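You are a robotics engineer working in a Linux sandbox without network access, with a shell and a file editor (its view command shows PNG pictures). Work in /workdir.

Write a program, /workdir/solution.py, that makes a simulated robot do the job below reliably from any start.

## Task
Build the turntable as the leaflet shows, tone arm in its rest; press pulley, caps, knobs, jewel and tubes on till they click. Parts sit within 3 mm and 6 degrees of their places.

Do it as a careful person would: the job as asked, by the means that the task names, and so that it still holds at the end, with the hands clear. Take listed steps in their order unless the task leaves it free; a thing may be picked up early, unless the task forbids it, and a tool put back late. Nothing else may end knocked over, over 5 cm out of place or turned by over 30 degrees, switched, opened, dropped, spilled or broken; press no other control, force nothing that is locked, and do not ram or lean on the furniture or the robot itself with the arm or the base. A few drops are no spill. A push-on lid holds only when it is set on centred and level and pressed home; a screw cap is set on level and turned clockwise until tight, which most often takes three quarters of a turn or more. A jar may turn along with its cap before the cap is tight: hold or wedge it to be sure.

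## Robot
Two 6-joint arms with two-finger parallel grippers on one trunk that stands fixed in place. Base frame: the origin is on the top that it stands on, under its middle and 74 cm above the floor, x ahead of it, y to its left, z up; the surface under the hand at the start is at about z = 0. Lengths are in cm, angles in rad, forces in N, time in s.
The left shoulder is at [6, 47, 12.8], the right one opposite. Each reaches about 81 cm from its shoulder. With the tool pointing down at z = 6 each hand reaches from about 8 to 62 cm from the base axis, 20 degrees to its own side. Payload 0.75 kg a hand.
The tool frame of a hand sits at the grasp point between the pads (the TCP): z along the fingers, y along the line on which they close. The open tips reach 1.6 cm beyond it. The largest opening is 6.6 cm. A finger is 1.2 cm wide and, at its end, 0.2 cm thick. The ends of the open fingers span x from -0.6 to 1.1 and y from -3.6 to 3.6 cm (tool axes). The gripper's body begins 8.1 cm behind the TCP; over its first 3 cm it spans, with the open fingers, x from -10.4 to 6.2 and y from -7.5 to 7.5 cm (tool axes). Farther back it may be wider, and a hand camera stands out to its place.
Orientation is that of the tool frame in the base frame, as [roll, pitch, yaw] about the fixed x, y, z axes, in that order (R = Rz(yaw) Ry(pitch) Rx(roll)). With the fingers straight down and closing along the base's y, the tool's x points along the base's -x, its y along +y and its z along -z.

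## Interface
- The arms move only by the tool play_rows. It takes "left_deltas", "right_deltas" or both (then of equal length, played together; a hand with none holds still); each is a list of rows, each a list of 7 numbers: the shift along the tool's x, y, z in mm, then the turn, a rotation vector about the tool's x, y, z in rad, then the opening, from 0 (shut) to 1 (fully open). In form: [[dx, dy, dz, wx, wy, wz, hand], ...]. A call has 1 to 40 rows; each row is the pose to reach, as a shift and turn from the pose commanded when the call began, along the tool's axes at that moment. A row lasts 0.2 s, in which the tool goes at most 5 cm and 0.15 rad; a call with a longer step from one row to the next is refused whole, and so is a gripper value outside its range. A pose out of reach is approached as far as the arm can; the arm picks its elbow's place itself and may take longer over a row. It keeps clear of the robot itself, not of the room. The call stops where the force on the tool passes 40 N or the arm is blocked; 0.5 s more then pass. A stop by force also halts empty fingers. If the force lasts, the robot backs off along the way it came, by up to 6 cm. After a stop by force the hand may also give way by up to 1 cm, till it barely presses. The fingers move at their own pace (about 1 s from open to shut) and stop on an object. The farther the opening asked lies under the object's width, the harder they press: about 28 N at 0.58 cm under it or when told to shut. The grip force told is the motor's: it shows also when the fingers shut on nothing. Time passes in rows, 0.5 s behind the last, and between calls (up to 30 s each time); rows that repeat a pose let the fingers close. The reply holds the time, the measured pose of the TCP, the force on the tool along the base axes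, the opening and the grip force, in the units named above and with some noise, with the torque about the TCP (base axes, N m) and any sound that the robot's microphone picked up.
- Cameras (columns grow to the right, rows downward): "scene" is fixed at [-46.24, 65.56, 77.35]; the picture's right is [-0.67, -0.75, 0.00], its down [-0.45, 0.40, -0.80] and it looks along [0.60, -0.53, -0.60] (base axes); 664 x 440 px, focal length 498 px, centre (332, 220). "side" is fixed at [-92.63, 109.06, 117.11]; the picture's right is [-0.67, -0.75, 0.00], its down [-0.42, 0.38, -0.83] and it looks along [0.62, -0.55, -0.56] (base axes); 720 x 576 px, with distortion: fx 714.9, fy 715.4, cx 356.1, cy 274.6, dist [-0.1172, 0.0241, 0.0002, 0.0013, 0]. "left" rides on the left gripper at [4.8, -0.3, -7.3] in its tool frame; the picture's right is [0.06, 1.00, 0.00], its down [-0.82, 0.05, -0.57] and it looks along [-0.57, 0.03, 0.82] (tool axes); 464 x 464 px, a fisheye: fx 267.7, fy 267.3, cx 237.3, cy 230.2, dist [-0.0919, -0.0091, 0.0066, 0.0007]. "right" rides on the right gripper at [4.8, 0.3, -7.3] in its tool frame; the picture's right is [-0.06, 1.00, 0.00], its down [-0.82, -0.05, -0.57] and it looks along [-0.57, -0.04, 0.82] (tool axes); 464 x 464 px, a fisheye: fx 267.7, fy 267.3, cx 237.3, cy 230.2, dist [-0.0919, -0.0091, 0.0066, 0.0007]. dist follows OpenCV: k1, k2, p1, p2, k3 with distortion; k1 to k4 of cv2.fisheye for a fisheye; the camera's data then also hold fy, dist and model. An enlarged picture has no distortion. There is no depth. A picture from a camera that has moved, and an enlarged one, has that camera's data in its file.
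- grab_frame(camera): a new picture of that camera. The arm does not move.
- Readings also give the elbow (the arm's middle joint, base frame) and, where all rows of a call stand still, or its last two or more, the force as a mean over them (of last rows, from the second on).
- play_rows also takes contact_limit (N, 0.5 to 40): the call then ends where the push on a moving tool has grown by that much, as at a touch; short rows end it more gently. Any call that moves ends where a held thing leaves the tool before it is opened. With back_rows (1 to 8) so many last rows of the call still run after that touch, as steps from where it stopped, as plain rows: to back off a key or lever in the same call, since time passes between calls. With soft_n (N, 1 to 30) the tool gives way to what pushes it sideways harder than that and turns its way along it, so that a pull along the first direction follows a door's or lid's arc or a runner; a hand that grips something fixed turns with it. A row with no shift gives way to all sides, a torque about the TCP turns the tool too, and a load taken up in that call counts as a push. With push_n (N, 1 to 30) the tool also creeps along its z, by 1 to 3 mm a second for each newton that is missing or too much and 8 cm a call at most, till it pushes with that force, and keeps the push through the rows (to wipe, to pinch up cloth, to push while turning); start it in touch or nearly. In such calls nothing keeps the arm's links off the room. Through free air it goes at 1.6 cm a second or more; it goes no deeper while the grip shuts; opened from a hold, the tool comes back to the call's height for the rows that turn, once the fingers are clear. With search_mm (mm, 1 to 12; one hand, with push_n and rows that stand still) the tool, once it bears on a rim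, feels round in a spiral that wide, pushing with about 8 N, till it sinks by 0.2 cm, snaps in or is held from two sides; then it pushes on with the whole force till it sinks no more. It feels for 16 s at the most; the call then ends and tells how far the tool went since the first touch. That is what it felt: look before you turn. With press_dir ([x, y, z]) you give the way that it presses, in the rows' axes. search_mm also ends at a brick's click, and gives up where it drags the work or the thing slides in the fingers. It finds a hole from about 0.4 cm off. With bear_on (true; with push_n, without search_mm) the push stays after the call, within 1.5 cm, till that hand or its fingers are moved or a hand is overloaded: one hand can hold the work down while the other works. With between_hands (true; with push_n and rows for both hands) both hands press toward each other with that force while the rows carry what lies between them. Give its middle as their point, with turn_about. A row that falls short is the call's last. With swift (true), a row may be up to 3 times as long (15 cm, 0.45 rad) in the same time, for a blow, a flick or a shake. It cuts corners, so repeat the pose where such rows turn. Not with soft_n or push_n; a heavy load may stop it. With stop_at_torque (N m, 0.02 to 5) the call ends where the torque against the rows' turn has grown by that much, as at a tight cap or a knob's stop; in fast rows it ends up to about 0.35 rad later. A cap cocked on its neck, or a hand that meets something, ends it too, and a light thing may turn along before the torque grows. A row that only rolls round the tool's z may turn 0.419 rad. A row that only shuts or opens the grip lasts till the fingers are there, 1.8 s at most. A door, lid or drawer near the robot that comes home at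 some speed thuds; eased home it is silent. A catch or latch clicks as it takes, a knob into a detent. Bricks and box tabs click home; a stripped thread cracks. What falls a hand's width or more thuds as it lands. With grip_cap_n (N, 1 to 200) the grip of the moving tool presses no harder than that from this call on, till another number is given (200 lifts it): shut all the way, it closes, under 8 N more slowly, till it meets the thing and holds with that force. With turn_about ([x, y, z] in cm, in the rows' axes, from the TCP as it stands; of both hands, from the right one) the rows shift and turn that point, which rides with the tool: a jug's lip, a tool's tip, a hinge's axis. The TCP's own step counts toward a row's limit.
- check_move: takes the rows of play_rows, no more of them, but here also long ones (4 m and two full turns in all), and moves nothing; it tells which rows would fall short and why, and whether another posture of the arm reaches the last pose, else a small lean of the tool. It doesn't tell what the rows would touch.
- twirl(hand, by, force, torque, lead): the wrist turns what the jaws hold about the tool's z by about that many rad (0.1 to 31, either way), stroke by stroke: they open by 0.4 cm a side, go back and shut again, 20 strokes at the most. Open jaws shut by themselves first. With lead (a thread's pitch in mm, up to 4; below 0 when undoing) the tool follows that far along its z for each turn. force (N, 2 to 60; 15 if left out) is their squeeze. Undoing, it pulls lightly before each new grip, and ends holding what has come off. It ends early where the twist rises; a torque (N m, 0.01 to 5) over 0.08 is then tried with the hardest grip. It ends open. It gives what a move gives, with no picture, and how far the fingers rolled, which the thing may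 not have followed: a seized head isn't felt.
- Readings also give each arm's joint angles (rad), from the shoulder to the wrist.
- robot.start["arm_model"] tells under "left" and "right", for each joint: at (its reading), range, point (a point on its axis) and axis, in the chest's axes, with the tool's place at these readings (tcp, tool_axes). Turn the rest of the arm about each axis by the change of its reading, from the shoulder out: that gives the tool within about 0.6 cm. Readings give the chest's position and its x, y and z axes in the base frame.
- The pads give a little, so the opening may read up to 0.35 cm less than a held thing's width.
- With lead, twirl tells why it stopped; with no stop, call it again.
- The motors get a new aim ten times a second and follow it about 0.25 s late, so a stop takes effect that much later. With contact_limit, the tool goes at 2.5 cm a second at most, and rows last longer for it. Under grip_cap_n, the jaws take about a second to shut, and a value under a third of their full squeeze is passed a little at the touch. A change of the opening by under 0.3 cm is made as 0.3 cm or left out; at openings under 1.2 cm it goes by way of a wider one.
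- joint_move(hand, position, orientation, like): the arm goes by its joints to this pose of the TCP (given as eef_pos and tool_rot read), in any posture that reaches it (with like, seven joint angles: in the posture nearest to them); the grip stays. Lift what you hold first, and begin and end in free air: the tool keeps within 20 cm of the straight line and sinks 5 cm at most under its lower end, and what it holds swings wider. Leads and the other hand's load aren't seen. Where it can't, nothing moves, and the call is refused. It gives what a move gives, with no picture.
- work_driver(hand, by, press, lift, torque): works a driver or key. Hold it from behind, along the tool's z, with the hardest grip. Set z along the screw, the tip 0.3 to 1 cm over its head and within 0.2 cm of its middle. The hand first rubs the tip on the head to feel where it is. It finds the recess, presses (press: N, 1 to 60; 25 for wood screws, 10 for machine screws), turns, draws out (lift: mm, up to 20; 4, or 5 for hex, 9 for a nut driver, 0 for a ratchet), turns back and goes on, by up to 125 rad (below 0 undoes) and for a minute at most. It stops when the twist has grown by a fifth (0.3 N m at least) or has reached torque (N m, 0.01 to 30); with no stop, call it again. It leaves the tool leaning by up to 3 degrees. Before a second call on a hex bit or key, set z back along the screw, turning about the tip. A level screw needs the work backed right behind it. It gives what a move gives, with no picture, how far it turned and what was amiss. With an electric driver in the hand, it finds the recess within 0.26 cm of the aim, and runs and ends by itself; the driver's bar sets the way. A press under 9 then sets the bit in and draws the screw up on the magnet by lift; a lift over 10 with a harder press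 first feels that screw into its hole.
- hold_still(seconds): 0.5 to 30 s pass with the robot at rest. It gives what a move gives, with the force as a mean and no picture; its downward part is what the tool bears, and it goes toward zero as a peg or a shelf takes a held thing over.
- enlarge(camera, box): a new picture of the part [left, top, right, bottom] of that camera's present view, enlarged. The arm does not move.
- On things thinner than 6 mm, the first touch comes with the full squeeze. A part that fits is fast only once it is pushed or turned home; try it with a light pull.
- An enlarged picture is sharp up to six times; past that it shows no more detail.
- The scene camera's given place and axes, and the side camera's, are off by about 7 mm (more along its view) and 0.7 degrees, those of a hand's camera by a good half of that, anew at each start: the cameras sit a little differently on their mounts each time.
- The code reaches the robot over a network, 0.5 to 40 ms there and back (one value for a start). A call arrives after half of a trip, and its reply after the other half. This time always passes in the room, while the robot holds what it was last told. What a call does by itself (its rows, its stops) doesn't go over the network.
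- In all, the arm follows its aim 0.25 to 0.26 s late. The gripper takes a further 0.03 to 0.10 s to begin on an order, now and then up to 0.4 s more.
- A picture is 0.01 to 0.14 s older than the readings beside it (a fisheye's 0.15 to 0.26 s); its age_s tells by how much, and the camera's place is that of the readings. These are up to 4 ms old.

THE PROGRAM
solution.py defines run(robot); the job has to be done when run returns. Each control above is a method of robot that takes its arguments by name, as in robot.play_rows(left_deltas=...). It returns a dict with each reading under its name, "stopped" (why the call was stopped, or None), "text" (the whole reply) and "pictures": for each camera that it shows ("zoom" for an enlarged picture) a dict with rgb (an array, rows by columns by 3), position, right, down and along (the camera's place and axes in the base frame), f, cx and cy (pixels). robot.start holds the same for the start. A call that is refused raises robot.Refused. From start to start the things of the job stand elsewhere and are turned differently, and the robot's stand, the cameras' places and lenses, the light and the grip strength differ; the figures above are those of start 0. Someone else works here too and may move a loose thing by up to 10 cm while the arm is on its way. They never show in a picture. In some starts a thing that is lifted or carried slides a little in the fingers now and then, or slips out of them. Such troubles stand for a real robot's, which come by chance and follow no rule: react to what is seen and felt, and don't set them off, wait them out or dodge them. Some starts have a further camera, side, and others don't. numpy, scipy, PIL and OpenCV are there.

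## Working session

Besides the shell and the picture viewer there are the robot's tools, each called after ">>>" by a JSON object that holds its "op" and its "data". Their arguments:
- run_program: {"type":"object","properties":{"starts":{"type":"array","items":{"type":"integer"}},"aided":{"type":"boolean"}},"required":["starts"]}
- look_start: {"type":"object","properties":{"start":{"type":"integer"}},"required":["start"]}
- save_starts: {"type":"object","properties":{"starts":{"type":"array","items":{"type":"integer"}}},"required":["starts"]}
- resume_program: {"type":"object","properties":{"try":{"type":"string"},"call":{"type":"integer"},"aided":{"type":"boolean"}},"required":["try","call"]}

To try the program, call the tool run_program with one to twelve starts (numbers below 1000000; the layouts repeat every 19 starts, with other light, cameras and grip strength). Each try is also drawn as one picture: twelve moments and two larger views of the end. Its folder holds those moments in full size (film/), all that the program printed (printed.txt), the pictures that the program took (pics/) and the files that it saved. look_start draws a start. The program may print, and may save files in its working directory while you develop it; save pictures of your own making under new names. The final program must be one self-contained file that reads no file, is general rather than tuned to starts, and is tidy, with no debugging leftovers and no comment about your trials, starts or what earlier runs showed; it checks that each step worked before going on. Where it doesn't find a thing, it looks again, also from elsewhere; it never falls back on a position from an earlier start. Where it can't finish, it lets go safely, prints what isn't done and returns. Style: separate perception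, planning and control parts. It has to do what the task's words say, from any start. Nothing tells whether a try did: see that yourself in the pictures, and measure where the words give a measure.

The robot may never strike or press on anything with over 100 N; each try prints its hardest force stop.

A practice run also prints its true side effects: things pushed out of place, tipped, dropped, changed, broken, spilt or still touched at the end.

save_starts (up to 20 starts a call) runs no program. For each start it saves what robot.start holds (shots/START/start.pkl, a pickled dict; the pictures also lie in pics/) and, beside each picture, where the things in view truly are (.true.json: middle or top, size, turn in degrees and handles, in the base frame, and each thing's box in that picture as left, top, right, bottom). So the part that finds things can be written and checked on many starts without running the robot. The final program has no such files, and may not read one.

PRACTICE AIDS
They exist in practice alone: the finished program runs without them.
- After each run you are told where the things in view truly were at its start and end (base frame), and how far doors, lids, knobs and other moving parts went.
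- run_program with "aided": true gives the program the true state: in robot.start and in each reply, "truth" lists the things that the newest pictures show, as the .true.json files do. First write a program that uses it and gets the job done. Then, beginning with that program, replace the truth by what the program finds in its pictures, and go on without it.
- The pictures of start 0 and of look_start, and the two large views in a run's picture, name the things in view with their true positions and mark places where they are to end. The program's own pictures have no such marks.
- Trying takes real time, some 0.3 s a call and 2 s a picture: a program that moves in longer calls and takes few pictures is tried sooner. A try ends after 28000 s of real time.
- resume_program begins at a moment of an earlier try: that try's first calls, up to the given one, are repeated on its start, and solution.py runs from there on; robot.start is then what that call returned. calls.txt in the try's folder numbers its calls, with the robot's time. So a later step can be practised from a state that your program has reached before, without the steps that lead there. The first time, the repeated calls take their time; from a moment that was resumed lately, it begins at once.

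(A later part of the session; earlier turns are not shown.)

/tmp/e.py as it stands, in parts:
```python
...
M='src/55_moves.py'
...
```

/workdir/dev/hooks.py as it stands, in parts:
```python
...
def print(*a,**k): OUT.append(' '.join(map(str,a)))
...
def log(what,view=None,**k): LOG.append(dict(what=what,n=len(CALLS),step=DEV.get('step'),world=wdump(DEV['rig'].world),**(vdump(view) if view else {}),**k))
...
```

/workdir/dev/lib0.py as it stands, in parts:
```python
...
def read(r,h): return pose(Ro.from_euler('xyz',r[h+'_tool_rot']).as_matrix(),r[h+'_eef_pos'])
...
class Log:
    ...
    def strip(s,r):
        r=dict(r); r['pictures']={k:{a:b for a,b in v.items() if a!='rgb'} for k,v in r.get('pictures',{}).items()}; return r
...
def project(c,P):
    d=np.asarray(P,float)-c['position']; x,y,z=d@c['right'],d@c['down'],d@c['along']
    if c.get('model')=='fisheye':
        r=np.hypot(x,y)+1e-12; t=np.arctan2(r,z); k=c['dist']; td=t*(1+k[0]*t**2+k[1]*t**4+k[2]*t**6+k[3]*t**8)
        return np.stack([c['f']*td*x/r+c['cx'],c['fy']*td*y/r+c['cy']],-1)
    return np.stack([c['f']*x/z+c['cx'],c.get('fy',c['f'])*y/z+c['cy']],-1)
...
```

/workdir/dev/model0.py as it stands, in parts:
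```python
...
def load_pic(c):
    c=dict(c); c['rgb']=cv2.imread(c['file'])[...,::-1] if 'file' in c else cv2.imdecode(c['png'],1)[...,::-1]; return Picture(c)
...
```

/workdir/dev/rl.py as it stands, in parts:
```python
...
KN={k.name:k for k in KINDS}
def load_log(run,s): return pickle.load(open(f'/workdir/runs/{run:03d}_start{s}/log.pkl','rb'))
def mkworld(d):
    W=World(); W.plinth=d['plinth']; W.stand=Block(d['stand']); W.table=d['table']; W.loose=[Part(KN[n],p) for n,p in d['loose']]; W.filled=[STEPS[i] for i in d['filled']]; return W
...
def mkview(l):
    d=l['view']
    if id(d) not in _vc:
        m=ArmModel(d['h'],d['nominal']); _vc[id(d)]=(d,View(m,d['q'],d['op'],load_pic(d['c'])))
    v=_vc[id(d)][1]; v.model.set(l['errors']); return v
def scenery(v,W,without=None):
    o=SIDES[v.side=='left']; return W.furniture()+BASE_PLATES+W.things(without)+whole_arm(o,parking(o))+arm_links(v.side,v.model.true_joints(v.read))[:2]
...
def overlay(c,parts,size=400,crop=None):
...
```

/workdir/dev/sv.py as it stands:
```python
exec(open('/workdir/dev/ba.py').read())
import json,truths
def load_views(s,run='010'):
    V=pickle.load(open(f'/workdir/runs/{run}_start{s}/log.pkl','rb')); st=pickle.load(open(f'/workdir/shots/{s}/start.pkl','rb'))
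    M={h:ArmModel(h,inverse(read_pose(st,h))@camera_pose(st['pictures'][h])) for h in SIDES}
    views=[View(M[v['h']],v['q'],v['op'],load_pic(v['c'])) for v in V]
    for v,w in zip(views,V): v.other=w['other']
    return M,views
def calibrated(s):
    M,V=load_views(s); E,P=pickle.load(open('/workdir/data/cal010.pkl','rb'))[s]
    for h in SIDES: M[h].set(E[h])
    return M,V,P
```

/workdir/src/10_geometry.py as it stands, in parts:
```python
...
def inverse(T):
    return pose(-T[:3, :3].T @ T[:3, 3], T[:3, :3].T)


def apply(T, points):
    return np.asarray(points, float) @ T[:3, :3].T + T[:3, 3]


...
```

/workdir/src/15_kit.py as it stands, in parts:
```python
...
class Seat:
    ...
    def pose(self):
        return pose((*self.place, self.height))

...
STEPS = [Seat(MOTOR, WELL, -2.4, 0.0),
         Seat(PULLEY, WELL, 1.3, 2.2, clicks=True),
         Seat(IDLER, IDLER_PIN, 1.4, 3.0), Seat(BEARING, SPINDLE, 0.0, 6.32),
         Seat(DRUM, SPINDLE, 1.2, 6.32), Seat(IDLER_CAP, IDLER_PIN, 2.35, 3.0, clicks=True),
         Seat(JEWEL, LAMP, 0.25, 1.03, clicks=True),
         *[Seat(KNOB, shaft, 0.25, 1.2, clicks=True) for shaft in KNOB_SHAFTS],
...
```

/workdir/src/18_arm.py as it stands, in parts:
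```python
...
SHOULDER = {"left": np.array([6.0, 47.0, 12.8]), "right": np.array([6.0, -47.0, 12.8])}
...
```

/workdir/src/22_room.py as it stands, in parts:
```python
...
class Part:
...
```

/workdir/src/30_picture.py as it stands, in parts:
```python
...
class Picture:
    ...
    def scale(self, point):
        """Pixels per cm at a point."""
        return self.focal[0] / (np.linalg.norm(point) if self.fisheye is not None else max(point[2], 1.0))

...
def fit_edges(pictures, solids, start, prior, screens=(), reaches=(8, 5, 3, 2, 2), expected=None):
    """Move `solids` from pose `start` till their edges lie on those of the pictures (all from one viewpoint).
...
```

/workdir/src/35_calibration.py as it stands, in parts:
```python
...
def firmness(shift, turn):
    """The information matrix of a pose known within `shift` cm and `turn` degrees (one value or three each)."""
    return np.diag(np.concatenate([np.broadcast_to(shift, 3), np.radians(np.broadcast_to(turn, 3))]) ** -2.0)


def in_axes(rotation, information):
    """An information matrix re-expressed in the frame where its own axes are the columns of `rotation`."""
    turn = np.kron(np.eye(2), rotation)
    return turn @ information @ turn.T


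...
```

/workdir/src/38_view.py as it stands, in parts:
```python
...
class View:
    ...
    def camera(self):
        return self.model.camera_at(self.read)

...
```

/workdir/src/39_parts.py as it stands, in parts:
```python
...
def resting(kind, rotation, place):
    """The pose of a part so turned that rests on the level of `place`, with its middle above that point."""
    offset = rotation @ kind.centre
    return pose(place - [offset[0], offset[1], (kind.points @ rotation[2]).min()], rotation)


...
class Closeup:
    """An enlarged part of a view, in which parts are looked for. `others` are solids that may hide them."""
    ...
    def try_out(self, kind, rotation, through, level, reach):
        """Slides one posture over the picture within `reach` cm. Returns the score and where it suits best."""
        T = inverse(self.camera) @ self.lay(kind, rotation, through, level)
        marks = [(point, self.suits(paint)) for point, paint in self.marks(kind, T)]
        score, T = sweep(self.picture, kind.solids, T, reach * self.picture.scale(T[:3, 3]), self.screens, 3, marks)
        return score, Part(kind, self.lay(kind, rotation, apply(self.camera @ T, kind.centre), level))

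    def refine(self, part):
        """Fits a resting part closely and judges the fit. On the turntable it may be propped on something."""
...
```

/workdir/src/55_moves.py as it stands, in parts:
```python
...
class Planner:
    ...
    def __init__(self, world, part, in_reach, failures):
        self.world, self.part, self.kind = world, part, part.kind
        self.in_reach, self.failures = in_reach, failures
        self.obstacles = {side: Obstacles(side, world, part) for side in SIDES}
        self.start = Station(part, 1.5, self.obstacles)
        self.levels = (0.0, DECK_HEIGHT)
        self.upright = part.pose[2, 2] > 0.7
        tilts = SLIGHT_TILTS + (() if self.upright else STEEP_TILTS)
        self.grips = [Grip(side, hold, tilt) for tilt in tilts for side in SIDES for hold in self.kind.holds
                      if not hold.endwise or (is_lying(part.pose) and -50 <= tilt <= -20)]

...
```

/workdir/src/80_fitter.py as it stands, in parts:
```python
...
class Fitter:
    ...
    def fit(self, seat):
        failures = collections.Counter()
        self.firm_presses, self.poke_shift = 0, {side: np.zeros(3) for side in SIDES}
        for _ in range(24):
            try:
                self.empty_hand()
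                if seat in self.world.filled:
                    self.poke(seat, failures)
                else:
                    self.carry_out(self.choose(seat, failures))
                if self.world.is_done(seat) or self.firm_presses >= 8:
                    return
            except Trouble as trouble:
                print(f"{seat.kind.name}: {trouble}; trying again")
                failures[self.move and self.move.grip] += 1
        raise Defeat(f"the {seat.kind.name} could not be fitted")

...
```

>>> {"op": "run_program", "data": {"starts": [1,4,8,12], "aided": true}}

```text
start 1: the program ran to its end; ended at 2264 s after 1126 calls; force stops 0; side effects: none; picture: runs/035_start1/film.png
truly, at the start (base frame, cm): turntable plinth middle [31.6, -2.3, 5.5], turned -92.0 degrees; motor middle [23.4, 26.9, 2.3], turned -127.0 degrees; idler wheel middle [14.6, 2.2, 0.5], turned 172.0 degrees; thrust bearing middle [16.2, 26.1, 0.6], turned -74.0 degrees; drive drum middle [16.9, 35.8, 1.3], turned 58.0 degrees; platter middle [41.1, 33.9, 1.9], turned -103.0 degrees; counterweight middle [8.5, -15.9, 0.7], turned 97.0 degrees; arm rest middle [55.0, -29.9, 2.9], turned -40.0 degrees; arm pillar middle [35.4, -32.5, 2.9], turned 100.0 degrees; capacitor middle [9.5, -20.4, 1.9], turned 125.0 degrees; tone arm middle [24.4, -40.0, 1.6], turned -171.0 degrees; motor pulley middle [8.4, -34.3, 0.7], turned 110.0 degrees; idler cap middle [34.4, -51.9, 0.6], turned 56.0 degrees; spindle cap middle [60.2, -29.3, 0.7], turned -126.0 degrees; lamp jewel middle [44.7, -24.7, 0.7], turned 111.0 degrees; plain knob middle [41.3, -29.6, 0.9], turned 76.0 degrees
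truly, at the end (base frame, cm): turntable plinth middle [31.5, -2.2, 5.5], turned -93.0 degrees; motor middle [32.6, 10.6, 4.5], turned -133.0 degrees; idler wheel middle [34.5, 8.8, 6.5], turned -172.0 degrees; thrust bearing middle [32.4, 4.8, 5.2], turned 163.0 degrees; drive drum middle [32.4, 4.8, 7.0], turned 7.0 degrees; platter middle [32.3, 4.8, 8.1], turned -151.0 degrees; counterweight middle [8.5, -15.9, 0.7], turned 97.0 degrees; arm rest middle [27.7, -8.2, 7.5], turned -93.0 degrees; arm pillar middle [36.7, -8.6, 7.5], turned 131.0 degrees; capacitor middle [-2.5, -29.0, 1.0], turned -127.0 degrees; tone arm middle [35.0, -10.5, 6.2], turned -127.0 degrees; motor pulley middle [32.6, 10.6, 6.5], turned -40.0 degrees; spindle cap middle [32.4, 4.8, 10.8], turned 155.0 degrees; lamp jewel middle [22.5, -3.5, 5.5], turned 101.0 degrees; plain knob middle [24.0, 13.1, 5.7], turned -32.0 degrees; plain knob middle [27.1, -15.8, 5.7], turned -110.0 degrees
Not done: capacitor, tube, tone arm, counterweight

start 4: the program ran to its end; ended at 1681 s after 822 calls; force stops 0; side effects: none; picture: runs/035_start4/film.png
truly, at the start (base frame, cm): turntable plinth middle [32.3, 10.2, 5.5], turned -91.0 degrees; motor middle [19.8, 53.1, 2.3], turned 27.0 degrees; idler wheel middle [16.9, 30.5, 0.5], turned 99.0 degrees; thrust bearing middle [16.5, 60.0, 0.6], turned -35.0 degrees; drive drum middle [27.1, 42.6, 1.3], turned -82.0 degrees; platter middle [48.2, 42.0, 1.9], turned 177.0 degrees; counterweight middle [14.1, -2.9, 0.7], turned -59.0 degrees; arm rest middle [44.5, -18.7, 2.9], turned 179.0 degrees; arm pillar middle [9.8, -24.6, 2.9], turned -119.0 degrees; capacitor middle [14.6, -33.2, 1.9], turned -84.0 degrees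; tone arm middle [32.7, -18.3, 1.6], turned 56.0 degrees; motor pulley middle [37.2, -33.5, 0.7], turned -163.0 degrees; idler cap middle [16.2, -20.5, 0.6], turned -30.0 degrees; spindle cap middle [13.0, -16.1, 0.7], turned 111.0 degrees; lamp jewel middle [23.7, -48.3, 0.7], turned -19.0 degrees; plain knob middle [48.9, -13.1, 0.9], turned -180.0 degrees
truly, at the end (base frame, cm): turntable plinth middle [32.2, 10.1, 5.5], turned -92.0 degrees; motor middle [33.1, 22.9, 4.5], turned -58.0 degrees; idler wheel middle [35.0, 21.2, 6.5], turned 41.0 degrees; thrust bearing middle [32.9, 17.1, 5.2], turned -112.0 degrees; drive drum middle [32.9, 17.1, 7.1], turned 68.0 degrees; platter middle [41.3, 25.6, 5.6], turned 139.0 degrees; counterweight middle [14.1, -2.9, 0.7], turned -59.0 degrees; arm rest middle [44.5, -18.7, 2.9], turned 179.0 degrees; arm pillar middle [9.8, -24.6, 2.9], turned -119.0 degrees; capacitor middle [41.0, 8.7, 6.5], turned -113.0 degrees; tone arm middle [32.7, -18.3, 1.6], turned 56.0 degrees; motor pulley middle [33.1, 22.9, 6.5], turned -67.0 degrees; idler cap middle [35.0, 21.2, 7.5], turned -64.0 degrees; spindle cap middle [9.5, -13.7, 0.7], turned 91.0 degrees; lamp jewel middle [23.2, 8.6, 5.5], turned -86.0 degrees; plain knob middle [28.1, -3.6, 5.7], turned -167.0 degrees
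Not done: platter, spindle cap, arm rest, arm pillar, tone arm, counterweight

start 8: the program ran to its end; ended at 2177 s after 1054 calls; force stops 0; side effects: none; picture: runs/035_start8/film.png
truly, at the start (base frame, cm): turntable plinth middle [25.2, 0.2, 5.5], turned 180.0 degrees; motor middle [25.6, 17.2, 2.3], turned 148.0 degrees; idler wheel middle [16.5, 25.7, 0.5], turned 45.0 degrees; thrust bearing middle [3.2, 28.1, 0.6], turned 14.0 degrees; drive drum middle [20.4, 55.2, 1.3], turned -24.0 degrees; platter middle [34.5, 36.6, 1.9], turned 154.0 degrees; counterweight middle [13.6, -24.5, 0.7], turned -68.0 degrees; arm rest middle [24.4, -23.9, 2.9], turned 179.0 degrees; arm pillar middle [20.7, -42.3, 2.9], turned -117.0 degrees; capacitor middle [31.4, -23.8, 1.9], turned 173.0 degrees; tone arm middle [34.3, -14.8, 1.6], turned -91.0 degrees; motor pulley middle [42.2, -32.0, 0.7], turned 38.0 degrees; idler cap middle [35.1, -29.4, 0.6], turned -49.0 degrees; spindle cap middle [35.4, -35.4, 0.7], turned 122.0 degrees; lamp jewel middle [26.9, -20.0, 0.7], turned -102.0 degrees; plain knob middle [42.4, -20.4, 0.9], turned 162.0 degrees
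truly, at the end (base frame, cm): turntable plinth middle [25.1, 0.2, 5.5], turned 180.0 degrees; motor middle [38.0, -0.3, 4.5], turned -64.0 degrees; idler wheel middle [36.3, -2.2, 6.5], turned 37.0 degrees; thrust bearing middle [32.1, -0.2, 5.2], turned -52.0 degrees; drive drum middle [32.1, -0.2, 7.1], turned -157.0 degrees; platter middle [37.1, 21.9, 1.9], turned 120.0 degrees; counterweight middle [13.6, -24.5, 0.7], turned -68.0 degrees; arm rest middle [24.4, -23.9, 2.9], turned 179.0 degrees; arm pillar middle [20.7, -42.3, 2.9], turned -117.0 degrees; capacitor middle [23.9, -8.6, 6.5], turned -113.0 degrees; tone arm middle [50.3, -39.2, 1.0], turned 178.0 degrees; motor pulley middle [38.0, -0.3, 6.6], turned -164.0 degrees; idler cap middle [36.3, -2.2, 7.5], turned -81.0 degrees; spindle cap middle [35.4, -35.4, 0.7], turned 122.0 degrees; lamp jewel middle [23.4, 9.2, 5.5], turned 66.0 degrees; plain knob middle [40.1, 8.5, 5.7], turned -123.0 degrees
Not done: knob, platter, spindle cap, arm rest, arm pillar, tone arm, counterweight

start 12: the program ran to its end; ended at 3712 s after 1679 calls; force stops 0; side effects: none; picture: runs/035_start12/film.png
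truly, at the start (base frame, cm): turntable plinth middle [32.8, 10.2, 5.5], turned -91.0 degrees; motor middle [12.3, 24.0, 2.3], turned 99.0 degrees; idler wheel middle [17.1, 32.8, 0.5], turned 1.0 degrees; thrust bearing middle [25.1, 42.3, 0.6], turned -21.0 degrees; drive drum middle [38.7, 53.8, 1.3], turned 55.0 degrees; platter middle [38.0, 38.5, 1.9], turned -90.0 degrees; counterweight middle [17.2, 3.8, 0.7], turned 102.0 degrees; arm rest middle [43.1, -21.1, 2.9], turned -168.0 degrees; arm pillar middle [25.3, -19.6, 2.9], turned 131.0 degrees; capacitor middle [24.2, -45.7, 1.9], turned -151.0 degrees; tone arm middle [47.3, 12.9, 1.6], turned 180.0 degrees; motor pulley middle [49.2, -1.6, 0.7], turned -137.0 degrees; idler cap middle [16.2, -31.4, 0.6], turned -47.0 degrees; spindle cap middle [40.0, -29.7, 0.7], turned -177.0 degrees; lamp jewel middle [15.4, -10.9, 0.7], turned -164.0 degrees; plain knob middle [32.4, -42.2, 0.9], turned -14.0 degrees
truly, at the end (base frame, cm): turntable plinth middle [32.8, 10.2, 5.5], turned -91.0 degrees; motor middle [33.5, 23.0, 4.5], turned 112.0 degrees; idler wheel middle [35.5, 21.2, 6.5], turned -12.0 degrees; drive drum middle [50.3, 52.3, 2.7], turned 27.0 degrees; platter middle [33.5, 17.1, 8.1], turned -122.0 degrees; counterweight middle [17.2, 3.8, 0.7], turned 102.0 degrees; arm rest middle [32.7, -0.7, 9.4], turned -119.0 degrees; arm pillar middle [19.9, -16.9, 1.3], turned 66.0 degrees; capacitor middle [41.5, 8.8, 6.5], turned -50.0 degrees; tone arm middle [32.1, 7.6, 6.2], turned -168.0 degrees; motor pulley middle [33.5, 23.0, 6.5], turned 78.0 degrees; idler cap middle [35.3, 22.2, 7.6], turned -168.0 degrees; spindle cap middle [23.2, -7.6, 1.0], turned 142.0 degrees; lamp jewel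 middle [23.7, 8.6, 5.5], turned -161.0 degrees; plain knob middle [28.7, -3.5, 5.7], turned 33.0 degrees; plain knob middle [24.8, 25.2, 5.7], turned 99.0 degrees
Not done: drive drum, idler cap, spindle cap, arm rest, arm pillar, tone arm, counterweight
```

```bash
cd /workdir && cat > dev/dr.py <<'EOF'
# dr.py run [starts] : one line per step of a drop run
import sys,glob,re
for f in sorted(glob.glob(f'/workdir/runs/{int(sys.argv[1]):03d}_start*/dev.txt')):
    if sys.argv[2:] and f.split('start')[1].split('/')[0] not in sys.argv[2:]: continue
    print('==',f.split('/')[-2]); out=[]
    for l in open(f):
        l=l.rstrip()
        if m:=re.match(r'(\d+) (.*) call (\d+)',l): out.append([f'{m[1]} {m[2]} @{m[3]}:'])
        elif not out: continue
        elif 'DROP' in l: out[-1].append('DROP'+l[l.index('['):].replace('.0','').replace(' ',''))
        elif m:=re.match(r' move (.*?) ?(left|right) (\S+) (\S+) (\S+) (\S+) (\[.*\])',l): out[-1].append(f"{m[1]}{m[2][0]}{m[4]}{m[5]}{'>'*(m[6]=='relay')}"+(str([round(x) for x in eval(m[7])]).replace(' ','') if any('DROP' in o or '!' in o for o in out[-1]) else ''))
        elif m:=re.match(r' search find_again (.*) -> (.*) calls (\d+)',l): out[-1].append(f"S{m[3]}{'x'*(m[1]==m[2])}")
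        elif 'trying again' in l and 'not hold' not in l: out[-1].append('!'+l.split(': ')[1].split(';')[0][-22:])
        elif 'trying again' in l and not out[-1][-1].startswith('DROP'): out[-1].append('!lost')
        elif 'DEFEAT' in l or 'Traceback' in l or 'Stopped' in l: out[-1].append(l.strip())
    for o in out:
        if len(o)>2: print(' '.join(o)[:330])
EOF
python3 dev/dr.py 35
```

```text
== 035_start1
0 motor @59: l0up DROP[29,17,16] S3 l12up[27,22,2]
1 motor pulley @101: r-12up> DROP[14,-21,13] S6 r50ly[9,-28,1]
2 idler wheel @151: l0up DROP[15,2,16] S4 l12up[14,2,0]
3 thrust bearing @184: l0up DROP[16,25,11] S3 l145DOWN>[16,26,1] r-50ly[13,13,1] r-50ly[13,13,1]
4 drive drum @238: l0up DROP[20,31,20] S3 l-12up[17,36,1]
5 idler cap @276: r20up DROP[38,-49,16] S3 r20up[34,-51,1]
6 lamp jewel @317: r0up DROP[34,-9,12] S10 r145DOWN>[37,-15,5] !lost S8 r-30up[37,-15,5]
7 knob @369: r20up DROP[43,-22,16] S3 r-20up[41,-30,1]
8 knob @402: r0up DROP[35,-38,11] S3 r-12up[18,-50,1]
9 knob @428: r-135DOWN> DROP[32,-50,5] S3 r145DOWN>[31,-49,1] r-45ly[36,-48,1]
10 capacitor @478: r0up DROP[15,-12,14] S12 r135DOWN>[32,-18,6] S13 r40ly[31,-17,6] S13 r40ly[31,-17,6] !lost S13 r135DOWN>[37,-18,6] S12 r45ly[31,-17,6] !lost S13 r-50ly[31,-17,6] S13 r-45ly[31,-17,5] S13 r-45ly[31,-17,6] S13 r-45ly[31,-17,6] S13 r-45ly[31,-17,6] S13 r-45ly[31,-17,6] S10 r35ly[32,-18,6] S13 r-45ly[31,-17,5] S10
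11 tube @704: capacitorr90ly> !lost S17 capacitorr105ly>[32,-17,6] capacitorr105ly>[32,-18,6] !lost S13 capacitorr-45ly>[31,-17,6] S13 capacitorr135DOWN>[37,-18,6] capacitorr135DOWN>[36,-17,6] capacitorr135DOWN>[36,-18,7] S12 capacitorr135DOWN>[37,-18,6] capacitorr135DOWN>[36,-17,7] capacitorr135DOWN>[38,-17,7] S12 capacitorr135
12 tube @853: r50ly DROP[47,-39,12] S3 r45ly[45,-39,1]
13 tube @884: r50ly DROP[35,-19,16] S3 r-90ly>[32,-22,1] l45ly[31,-3,6]
14 platter @932: l0up DROP[42,33,18] S3 l12up[41,34,2]
15 spindle cap @967: r-12up DROP[56,-24,19] S4 r105ly>[52,-32,1] r50ly[36,-48,1]
16 arm rest @1026: r0up DROP[38,-12,16] S16 r-58ly[39,-11,6]
17 arm pillar @1070: r0up DROP[36,-32,13] S3 r-12up[35,-32,3]
18 tone arm @1101: r0up DROP[38,-11,18] S15 DEFEAT the tone arm cannot be reached Stopped: the tone arm cannot be reached.
== 035_start12
0 motor @75: tone arml0up> DROP[25,3,18] S14 l0up[12,25,2]
1 motor pulley @119: l20up DROP[47,5,17] S3 l-20up[49,-1,1]
2 idler wheel @165: l0up DROP[19,30,13] S3 l-135DOWN>[17,33,0] l45ly[49,52,2] l45ly[49,52,2]
3 thrust bearing @218: l0up DROP[26,42,12] S3 l145DOWN>[25,43,1] l-40ly[6,17,1]
4 drive drum @269: l0up S3 l-135DOWN> DROP[44,56,9] S3 l145DOWN>[42,58,1] l45ly[49,53,3] !s not go onto its seat l-45ly[49,53,3] !s not go onto its seat DEFEAT dev call cap
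5 idler cap @503: r0up> DROP[19,-19,8] S5 r-125DOWN>[20,-29,1] S3 r-125DOWN>[21,-29,1] l-45ly[6,-17,1] l-45ly[5,-18,1] !came down on something S4 l-125DOWN>[6,-17,1] S4 l-125DOWN>[6,-17,1] l-125DOWN>[5,-19,0] S4 l-125DOWN>[6,-17,1] l-125DOWN>[5,-18,1] !lost S4 r-125DOWN>[7,-18,1] l-50ly[6,-17,1] l-50ly[5,-17,1] S4 r-125DOWN>[6,-
6 lamp jewel @732: l12up DROP[21,-2,13] S4 l-20up[21,-3,1]
7 knob @770: r0up> DROP[16,-5,11] S3 l12up[24,-9,1]
8 knob @820: r0up DROP[37,-35,12] S3 r12up[33,-41,1]
9 knob @851: r-20up DROP[24,-4,11] S3 r90ly>[19,-7,1] l-45ly[13,-15,1]
10 capacitor @918: r0up> DROP[27,-43,11] S3 r-12up>[25,-45,2] l0up[14,-4,2]
11 tube @965: r50ly DROP[24,-26,9] S3 r45ly[19,-23,1]
12 tube @996: r-58ly DROP[37,-15,17] S4 r-50ly[41,-17,1]
13 tube @1027: r90ly> DROP[56,-23,16] S3 r-90ly>[57,-23,1] r50ly[13,-17,1]
14 platter @1069: l0up DROP[39,38,18] S3 l-12up[37,39,2]
15 spindle cap @1100: r0up> DROP[17,-5,10] S15 l-50ly>[33,3,5] S88 l-50ly>[33,3,6] DEFEAT dev call cap
16 arm rest @1326: r12up DROP[32,2,17] S119 DEFEAT the arm rest cannot be reached
17 arm pillar @1455: r12up DROP[29,-15,15] S3 arm restr135DOWN>[24,-7,3] S204x l-35ly[20,-17,1] DEFEAT dev call cap Stopped: dev call cap.
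== 035_start4
0 motor @60: l0up S3 l0up DROP[37,43,16] S3 l12up[35,49,2]
1 motor pulley @97: r0up> DROP[15,4,6] S3 l-58ly[12,0,1]
2 idler wheel @130: l0up DROP[22,27,14] S3 l12up[19,32,1]
3 thrust bearing @163: l0up DROP[18,60,17] S3 l145DOWN>[17,59,1] l50ly[6,17,1] l50ly[6,17,1]
4 drive drum @213: l0up DROP[32,37,19] S3 l-135DOWN>[28,42,1] l45ly[34,53,3] l45ly[34,53,3]
5 idler cap @265: r0up> DROP[17,-5,8] S3 l145DOWN>[15,-12,0] l50ly[6,17,1] l50ly[6,17,1]
6 lamp jewel @322: r12up DROP[38,-21,15] S3 r50ly[36,-35,1]
7 knob @350: l20up DROP[28,7,16] S10 l0up[27,1,5]
8 knob @386: r0up DROP[32,-18,12] S3 r12up[49,-13,1]
9 knob @426: r0up DROP[25,-11,11] S3 r12up[24,-18,1]
10 capacitor @458: r-12up> DROP[19,-15,12] S4 r-45ly>[15,-5,1] r50ly[30,-28,1]
11 tube @499: r50ly DROP[23,-32,12] S3 r0up[21,-41,3]
12 tube @532: r50ly DROP[39,-35,11] S3 r45ly[44,-42,1]
13 tube @561: r-58ly DROP[46,-28,18] S3 r-90ly>[46,-28,1] r50ly[30,-29,1]
14 platter @600: l0up DROP[34,18,20] S141x DEFEAT dev call cap Stopped: dev call cap.
== 035_start8
0 motor @66: l12up S3 l12up DROP[21,14,18] S3 l-12up[21,15,2]
1 motor pulley @101: r12up DROP[45,-17,14] S3 r50ly[47,-22,1]
2 idler wheel @137: l-12up DROP[27,9,17] S3 l12up[25,19,1]
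3 thrust bearing @170: l0up DROP[3,27,12] S3 l145DOWN>[3,28,1] l50ly[24,20,1] l50ly[24,21,1]
4 drive drum @217: l0up DROP[23,55,19] S3 l145DOWN>[20,56,1] l45ly[23,22,3] l45ly[23,22,3]
5 idler cap @264: r0up DROP[36,-29,12] S3 r12up[36,-29,1]
6 lamp jewel @293: r12up DROP[29,-3,15] S16 r-12up[30,-9,5]
7 knob @334: l20up DROP[37,4,18] S71 r0up>[44,-20,1] l0up[18,-1,5]
8 knob @464: r0up DROP[45,-11,18] S3 r-135DOWN>[51,-16,1] r-135DOWN>[51,-14,1] l-50ly[18,-1,6] l-50ly[18,-2,6]
9 knob @512: tone armr0up> DROP[46,-44,11] S3 DEFEAT the knob cannot be reached
10 capacitor @525: r0up DROP[28,-12,12] S46 l-45ly>[41,11,6] !lost S14 l58ly[37,10,6] S32 r-45ly[41,-2,6] S3 r-45ly[53,-33,1]
11 tube @656: r50ly DROP[36,-20,13] S3 r45ly[35,-41,1]
12 tube @684: r50ly DROP[17,-7,16] S71 r0up[18,-8,7]
13 tube @783: r50ly r50ly DROP[14,-14,16] S5 r45ly[13,-14,1] r58ly[13,-14,1]
14 platter @825: l0up DROP[39,13,22] S3 l12up[37,23,2] !s not go onto its seat l-12up[37,22,2] !s not go onto its seat l0up[37,23,2] DEFEAT dev call cap Stopped: dev call cap.
```

```bash
cd /workdir && cat >> dev/rl.py <<'EOF'
def crop(l,point,r,size=250,text=''):
    v=mkview(l); pic=load_pic(l['zoom']) if l['what']=='zoom' else v.picture; loc=apply(inverse(v.camera),point); m=pic.project(loc); w=max(int(2*r*pic.scale(loc)),8)
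    im=cv2.resize(cv2.getRectSubPix(np.clip(pic.rgb[...,::-1],0,255).astype(np.uint8).copy(),(w,w),tuple(map(float,m))),(size,size),interpolation=cv2.INTER_CUBIC)
    cv2.putText(im,text or str(l['n']),(3,14),0,0.5,(0,255,255),1); return im
def sheet(ims,n,path='/tmp/a.png'):
    ims=ims+[ims[0]*0]*(-len(ims)%n); cv2.imwrite(path,np.vstack([np.hstack(ims[i:i+n]) for i in range(0,len(ims),n)]))
EOF
python3 - <<'EOF'
exec(open('/workdir/dev/rl.py').read())
ims=[]
for s,st in((4,3),(4,4),(12,2),(8,3),(8,4),(1,3)):
    L=[l for l in load_log(35,s) if l['step']==st]; M=[l for l in L if l['what']=='move']; k=STEPS[st].kind
    for m in M[:2]:
        l=[l for l in L if l['what']=='look' and l['n']>m['n']][0]; ims.append(crop(l,apply(m['pose'],k.centre),k.extent*1.4))
    l=[l for l in L if l['what']=='look'][-1]; ims.append(crop(l,apply(l['world']['plinth']@STEPS[st].pose,k.centre),k.extent*1.4))
sheet(ims,6)
EOF
```

```text
(no output)
```

View /tmp/a.png

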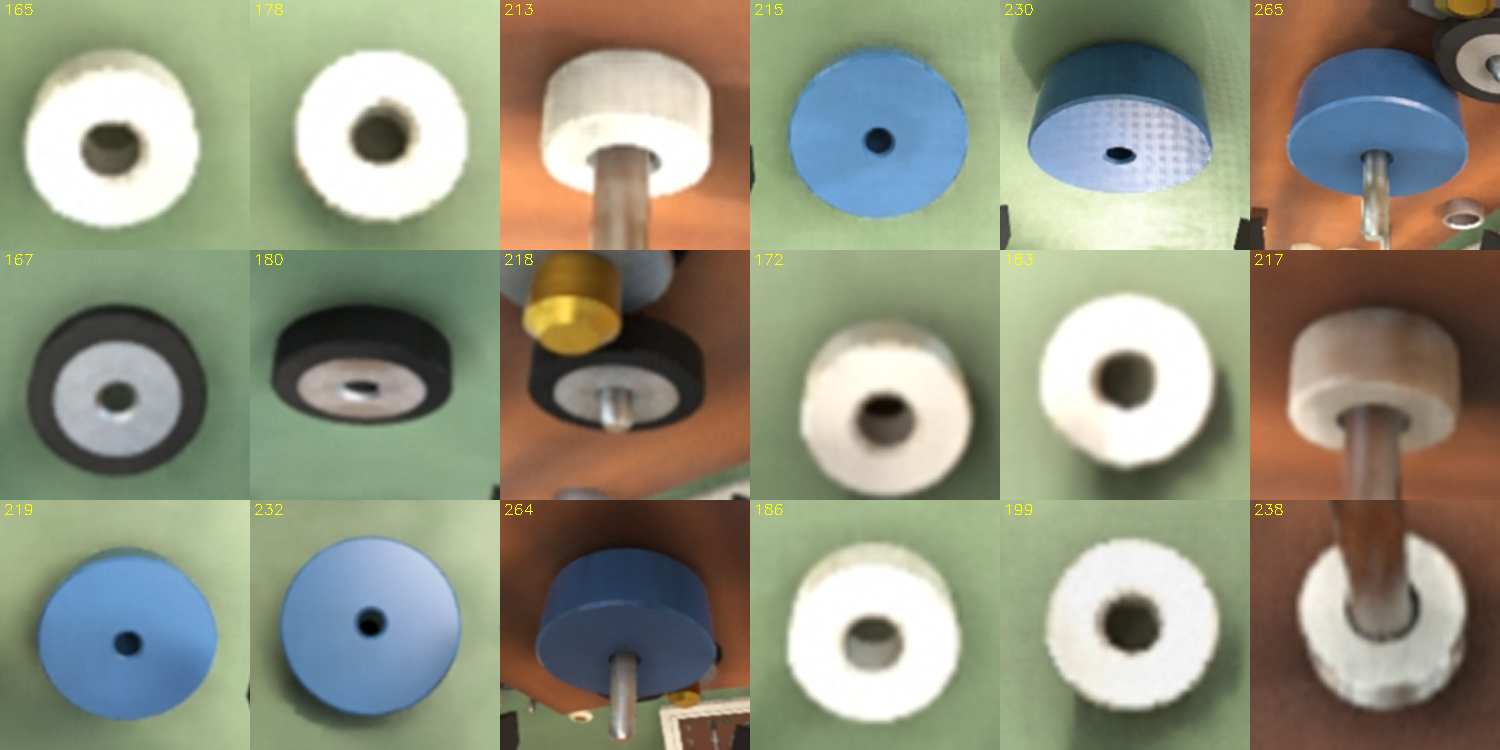

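```bash
cd /workdir && cat > dev/hov.py <<'EOF'
# hov.py run start:step[:first:count] ... : hover pictures with the planned pose drawn
import sys; A=sys.argv[1:]; sys.argv=sys.argv[:1]
exec(open('/workdir/dev/rl.py').read())
ims=[]
for a in A[1:]:
    s,st,f,n=(list(map(int,a.split(':')))+[1,6])[:4] if a.count(':')==1 else map(int,a.split(':'))
    L=[l for l in load_log(int(A[0]),s) if l['step']==st]
    for m in [l for l in L if l['what']=='move'][f:f+n]:
        l=[l for l in L if l['what']=='look' and l['n']>m['n']]
        if not l: continue
        l=l[0]; v=mkview(l); p=Part(KN[m['kind']],m['pose']); W=mkworld(l['world']); W.loose=[]
        im=overlay(Closeup(v,v.picture,scenery(v,W)),[p],250,p.kind.extent+1.3); cv2.putText(im,f"{s}:{l['n']} {p.pose[2,2]:.0f}",(3,14),0,0.5,(0,255,255),1); ims.append(im)
sheet(ims,6)
EOF
python3 dev/hov.py 35 12:5:1:12 1:6:1:2 1:9:0:2 1:10:1:5 12:15:1:2 12:17:1:1; sed -n '/^5 idler/,/^6 lamp/p' runs/035_start12/dev.txt | cut -c1-200 | head -24
```

```text
5 idler cap call 503
 move  right 0 0 up relay [16.26, -31.21, 0.53] cost 3.14 cpu 4
 hover 0.73 [16.62, -31.23, 0.52]
  DROP row 5 of 18 [19.0, -19.0, 8.0]
idler cap: the right hand does not hold the part; trying again
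  believe True idler cap -1 [20.5, -29.0, 0.5] e0.72 c0.80 g0.94=0.78; idler cap 1 [20.5, -29.2, 0.5] e0.57 c0.68 g0.93=0.66; idler cap 0 [20.5, -29.3, 0.7] e0.28 c0.72 g0.85=0.46;
 search find_again ['idler cap'] -> [] calls 5
 move  right 0 -125 DOWN relay [20.48, -29.02, 0.52] cost 8.49 cpu 5
 hover 0.31 [20.41, -28.78, 0.58]
  believe True idler cap -1 [20.7, -28.9, 0.5] e0.44 c0.80 g0.90=0.61; idler cap 1 [20.7, -28.9, 0.5] e0.46 c0.54 g0.90=0.55; idler cap 0 [20.7, -28.9, 0.7] e0.15 c0.85 g0.88=0.36;
 search find_again ['idler cap'] -> [] calls 3
 move  right 0 -125 DOWN relay [20.71, -28.88, 0.52] cost 8.49 cpu 5
 hover 0.3 [20.4, -28.77, 0.58]
 held 0.33 [-0.0, -0.02, -0.01] [0.0, -0.0, -0.0]
 move  left 0 -45 ly seat [6.01, -16.94, 0.7] cost 4.22 cpu 3
 hover 0.55 [5.33, -18.0, 0.69]
 move  left 0 -45 ly seat [5.33, -18.0, 0.69] cost 4.21 cpu 3
 hover 0.53 [5.4, -17.78, 0.72]
idler cap: the fingers came down on something; trying again
  believe True idler cap -1 [6.1, -17.2, 0.5] e0.41 c0.58 g0.94=0.53; idler cap 1 [6.1, -17.2, 0.5] e0.33 c0.70 g0.94=0.51; idler cap 0 [6.2, -17.1, 0.7] e0.35 c0.62 g0.91=0.50;
 search find_again ['idler cap'] -> [] calls 4
 move  left 0 -125 DOWN relay [6.11, -17.24, 0.53] cost 8.4 cpu 5
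   jump left 556 [-0.13, -0.61, 0.29, -0.8, -0.56, 0.63]
 hover 0.4 [5.14, -18.37, 0.51]
```

View /tmp/a.png

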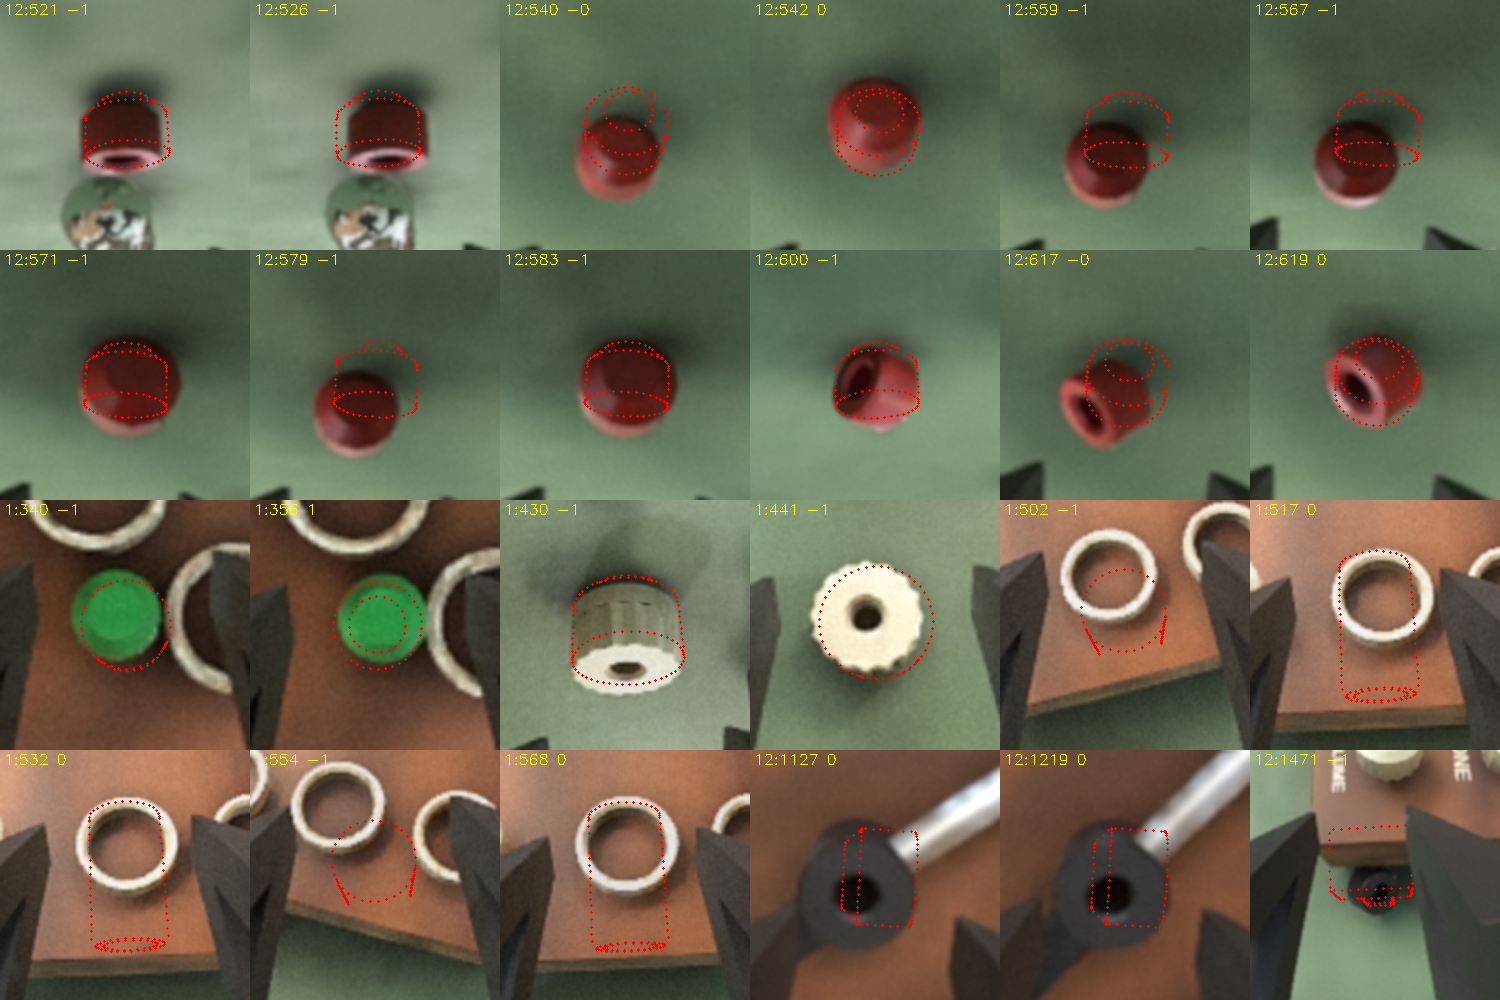

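```bash
cd /workdir && sed -n 45,90p src/35_cal*; cat > /tmp/t.py <<'EOF'
exec(open('/workdir/dev/rl.py').read())
import os
for d in sorted(glob.glob('runs/03[35]_start*/log.pkl')):
    run,s=int(d[5:8]),int(d.split('start')[1].split('/')[0]); L=load_log(run,s); out={'left':[],'right':[]}
    for i,m in enumerate(L):
        if m['what']!='move' or m['kind'] in('arm pillar','arm rest'): continue
        l=L[i+1]
        if l['what']!='look': continue
        v=mkview(l); p=Part(KN[m['kind']],m['pose']); W=mkworld(l['world']); W.loose=[]; c=Closeup(v,v.picture,scenery(v,W)); k=p.kind
        if p.level: continue
        sg=c.refine(c.try_out(k,p.pose[:3,:3],p.centre,0.0,1.5)[1])
        if sg.score<0.5: continue
        back=inverse(c.camera); f=fit_edges([c.picture],k.solids,back@sg.part.pose,in_axes(back[:3,:3],firmness((3,3,2),(0.7,0.7,8))),c.screens,(4,3,2,2,2))
        z=apply(c.camera@f.pose,k.centre)[2]-apply(resting(k,p.pose[:3,:3],np.zeros(3)),k.centre)[2]
        out[v.side].append((round(np.linalg.norm((p.centre-SHOULDER[v.side])[:2])),round(z,1)))
    print(run,s,*[f"{h[0]}: "+' '.join(f'{r}:{z:.1f}' for r,z in sorted(o)[::max(1,len(o)//7)]) for h,o in out.items()])
EOF
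python3 /tmp/t.py
```

```text
class Calibration:
    """Fits both arms' errors, and the plinth's place, to sightings of the plinth and of the fingertips."""

    SPREAD = np.concatenate([np.radians([1.2, 0.7, 0.8, 2.5, 1.3, 3.5]), [0.35] * 3, np.radians([0.35] * 3)])

    def __init__(self, models):
        self.models = models
        self.plinth_sightings, self.finger_sightings = [], []

    @staticmethod
    def whitener(fit, play, pivot):
        """Scales a fit's miss to standard deviations, given `play` (cm, degrees) of the pose about `pivot`."""
        lever = np.eye(6)
        lever[:3, 3:] = np.cross(fit.pose[:3, 3] - pivot, np.eye(3))
        spread = 6 * np.linalg.inv(fit.information + firmness(20, 40)) + lever @ np.linalg.inv(firmness(*play)) @ lever.T
        return np.linalg.cholesky(np.linalg.inv(spread)).T

    def add_plinth(self, side, read, fit):
        tool = inverse(self.models[side].camera)[:3, 3]
        self.plinth_sightings.append((side, read, fit.pose, self.whitener(fit, (0.07, 0.15), tool)))

    def add_fingers(self, side, fit):
        self.finger_sightings.append((side, fit.pose, self.whitener(fit, (0.03, 0.1), fit.pose[:3, 3])))

    def solve(self, plinth):
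        """Updates the arms' models and returns the plinth's pose."""
        def unpack(x):
            for side, errors in zip(SIDES, x[4:].reshape(2, 12)):
                self.models[side].set(errors * self.SPREAD)
            return pose((x[0], x[1], DECK_HEIGHT + 0.1 * x[3]), rot_z(x[2]))

        def misses(x):
            at = unpack(x)
            seen = [scale @ difference(sighted, inverse(self.models[side].camera_at(read)) @ at)
                    for side, read, sighted, scale in self.plinth_sightings]
            held = [scale @ difference(sighted, inverse(self.models[side].camera))
                    for side, sighted, scale in self.finger_sightings]
            return np.concatenate([x[3:], *seen, *held])

        start = np.concatenate([plinth[:2, 3], [yaw_of(plinth), 0.0],
                                *[self.models[side].errors / self.SPREAD for side in SIDES]])
        return unpack(least_squares(misses, start, loss="soft_l1", f_scale=2.5, max_nfev=12).x)

bash:  7557 Killed                     python3 /tmp/t.py
```

```bash
cd /workdir && free -m | head -2; cat /sys/fs/cgroup/memory.max 2>/dev/null; grep -n "\.rgb" src/*.py; sed -i "s/^    if id(d) not in _vc:/    if len(_vc)>20: _vc.clear()\n    if id(d) not in _vc:/" dev/rl.py; python3 /tmp/t.py
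```

```text
               total        used        free      shared  buff/cache   available
Mem:            3984         262        3822          13          47        3722
src/30_picture.py:19:        self.rgb = np.asarray(data["rgb"], np.float32)
src/30_picture.py:20:        self.size = np.array(self.rgb.shape[1::-1])
src/30_picture.py:24:        self.smooth = cv2.GaussianBlur(self.rgb, (0, 0), 0.9)
src/30_picture.py:25:        self.evened = self.smooth * np.float32(np.clip(140 / (np.percentile(self.rgb, 75) + 1), 0.8, 2.2))
33 22 l: 12:0.1 21:0.1 24:0.1 27:0.1 36:0.1 43:0.1 46:0.0 46:0.2 47:0.1 48:0.1 48:0.2 57:0.2 r: 16:-0.1 22:-0.3 22:-0.1 29:-0.2 30:-0.0 31:-0.2 36:-0.2 38:-0.2 38:-0.1 41:0.2 51:0.1 57:0.0 57:0.0
33 24 l: 13:-0.5 22:0.1 36:0.1 37:0.0 38:0.1 64:0.0 64:0.0 r: 15:0.0 27:-0.2 30:0.1 34:-0.1 35:0.1 42:-0.0 49:-0.0
33 26 l: 14:0.1 15:-0.1 22:0.1 29:-0.0 30:-0.1 30:0.1 34:0.0 35:0.1 43:-0.1 43:-0.1 59:0.1 r: 14:-0.1 22:-0.0 27:-0.2 30:-0.2 32:-0.2 39:-0.0 40:-0.0 50:-0.1 53:0.1 54:-0.2
33 28 l: 17:0.0 17:0.1 20:0.1 21:0.0 37:0.2 52:0.3 54:0.0 54:0.3 59:0.4 59:0.5 61:0.1 65:0.3 r: 18:0.0 25:-0.1 25:0.0 31:-0.1 39:0.0 42:0.0 44:0.0 44:0.2 45:0.1 53:0.2
33 29 l: 18:-0.0 27:0.0 31:-0.1 33:0.0 36:-0.1 45:-0.1 45:-0.0 45:0.0 51:-0.2 55:-0.1 64:-0.1 r: 24:-0.1 24:0.0 29:-0.0 30:-0.1 40:-0.2 40:-0.2 40:0.0 41:-0.2 45:-0.1
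33 31 l: 18:-0.0 19:-0.1 23:-0.0 32:-0.2 33:-0.3 44:0.2 51:0.2 52:0.0 52:0.3 52:0.3 53:-0.1 58:0.2 65:-0.1 r: 15:-0.1 19:-0.0 19:0.1 25:-0.1 27:0.1 30:-0.2 38:-0.1 38:0.1 45:0.0 55:0.0
33 32 l: 19:-0.0 21:-0.1 27:0.2 35:-0.1 36:-0.1 65:-0.1 r: 15:-0.1 19:-0.1 23:-0.3 23:0.0 28:-0.2 30:-0.0 34:-0.0 36:-0.1 37:-0.1 38:-0.0 49:0.2
33 33 l: 26:0.2 33:0.2 38:0.1 42:0.1 43:0.1 62:-0.0 r: 13:0.0 18:0.1 25:-0.0 30:-0.1 30:-0.1 31:0.2 37:-0.1 41:0.1
33 35 l: 16:-0.1 24:-0.0 33:-0.0 40:-0.0 49:0.0 r: 13:-0.4 17:-0.1 22:0.0 23:0.0 24:-0.1 27:0.1 29:0.1 30:-0.0 35:-0.0 36:-0.0 39:0.0 48:-0.0 50:-0.1
35 1 l: 15:-0.0 16:-0.0 23:-0.1 23:-0.0 26:-0.0 33:0.1 37:0.0 37:0.1 45:0.1 46:0.1 r: 12:0.0 24:0.2 27:-0.1 30:-0.1 39:0.2 41:0.1 57:0.2
35 12 l: 17:-0.0 19:-0.2 32:-0.2 38:-0.3 53:-0.3 62:0.2 64:0.3 65:0.3 r: 15:-0.1 19:-0.1 19:0.1 19:0.1 27:-0.1 27:0.1 28:0.1 38:0.1 39:-0.1 42:-0.1 45:-0.0 46:0.0 56:0.0
35 4 l: 16:0.1 20:0.2 21:0.0 23:0.1 29:0.1 30:0.1 30:0.3 43:0.1 60:-0.4 r: 16:0.1 19:-0.0 27:0.0 29:0.0 31:0.2 34:0.2 39:0.0 44:0.0 55:0.1
35 8 l: 16:-0.3 19:0.0 24:0.1 30:-0.0 32:0.3 35:0.0 39:0.1 39:0.1 r: 29:0.1 34:0.0 34:0.1 35:0.0 36:0.3 41:0.1 44:0.2 48:0.2 55:0.3
```

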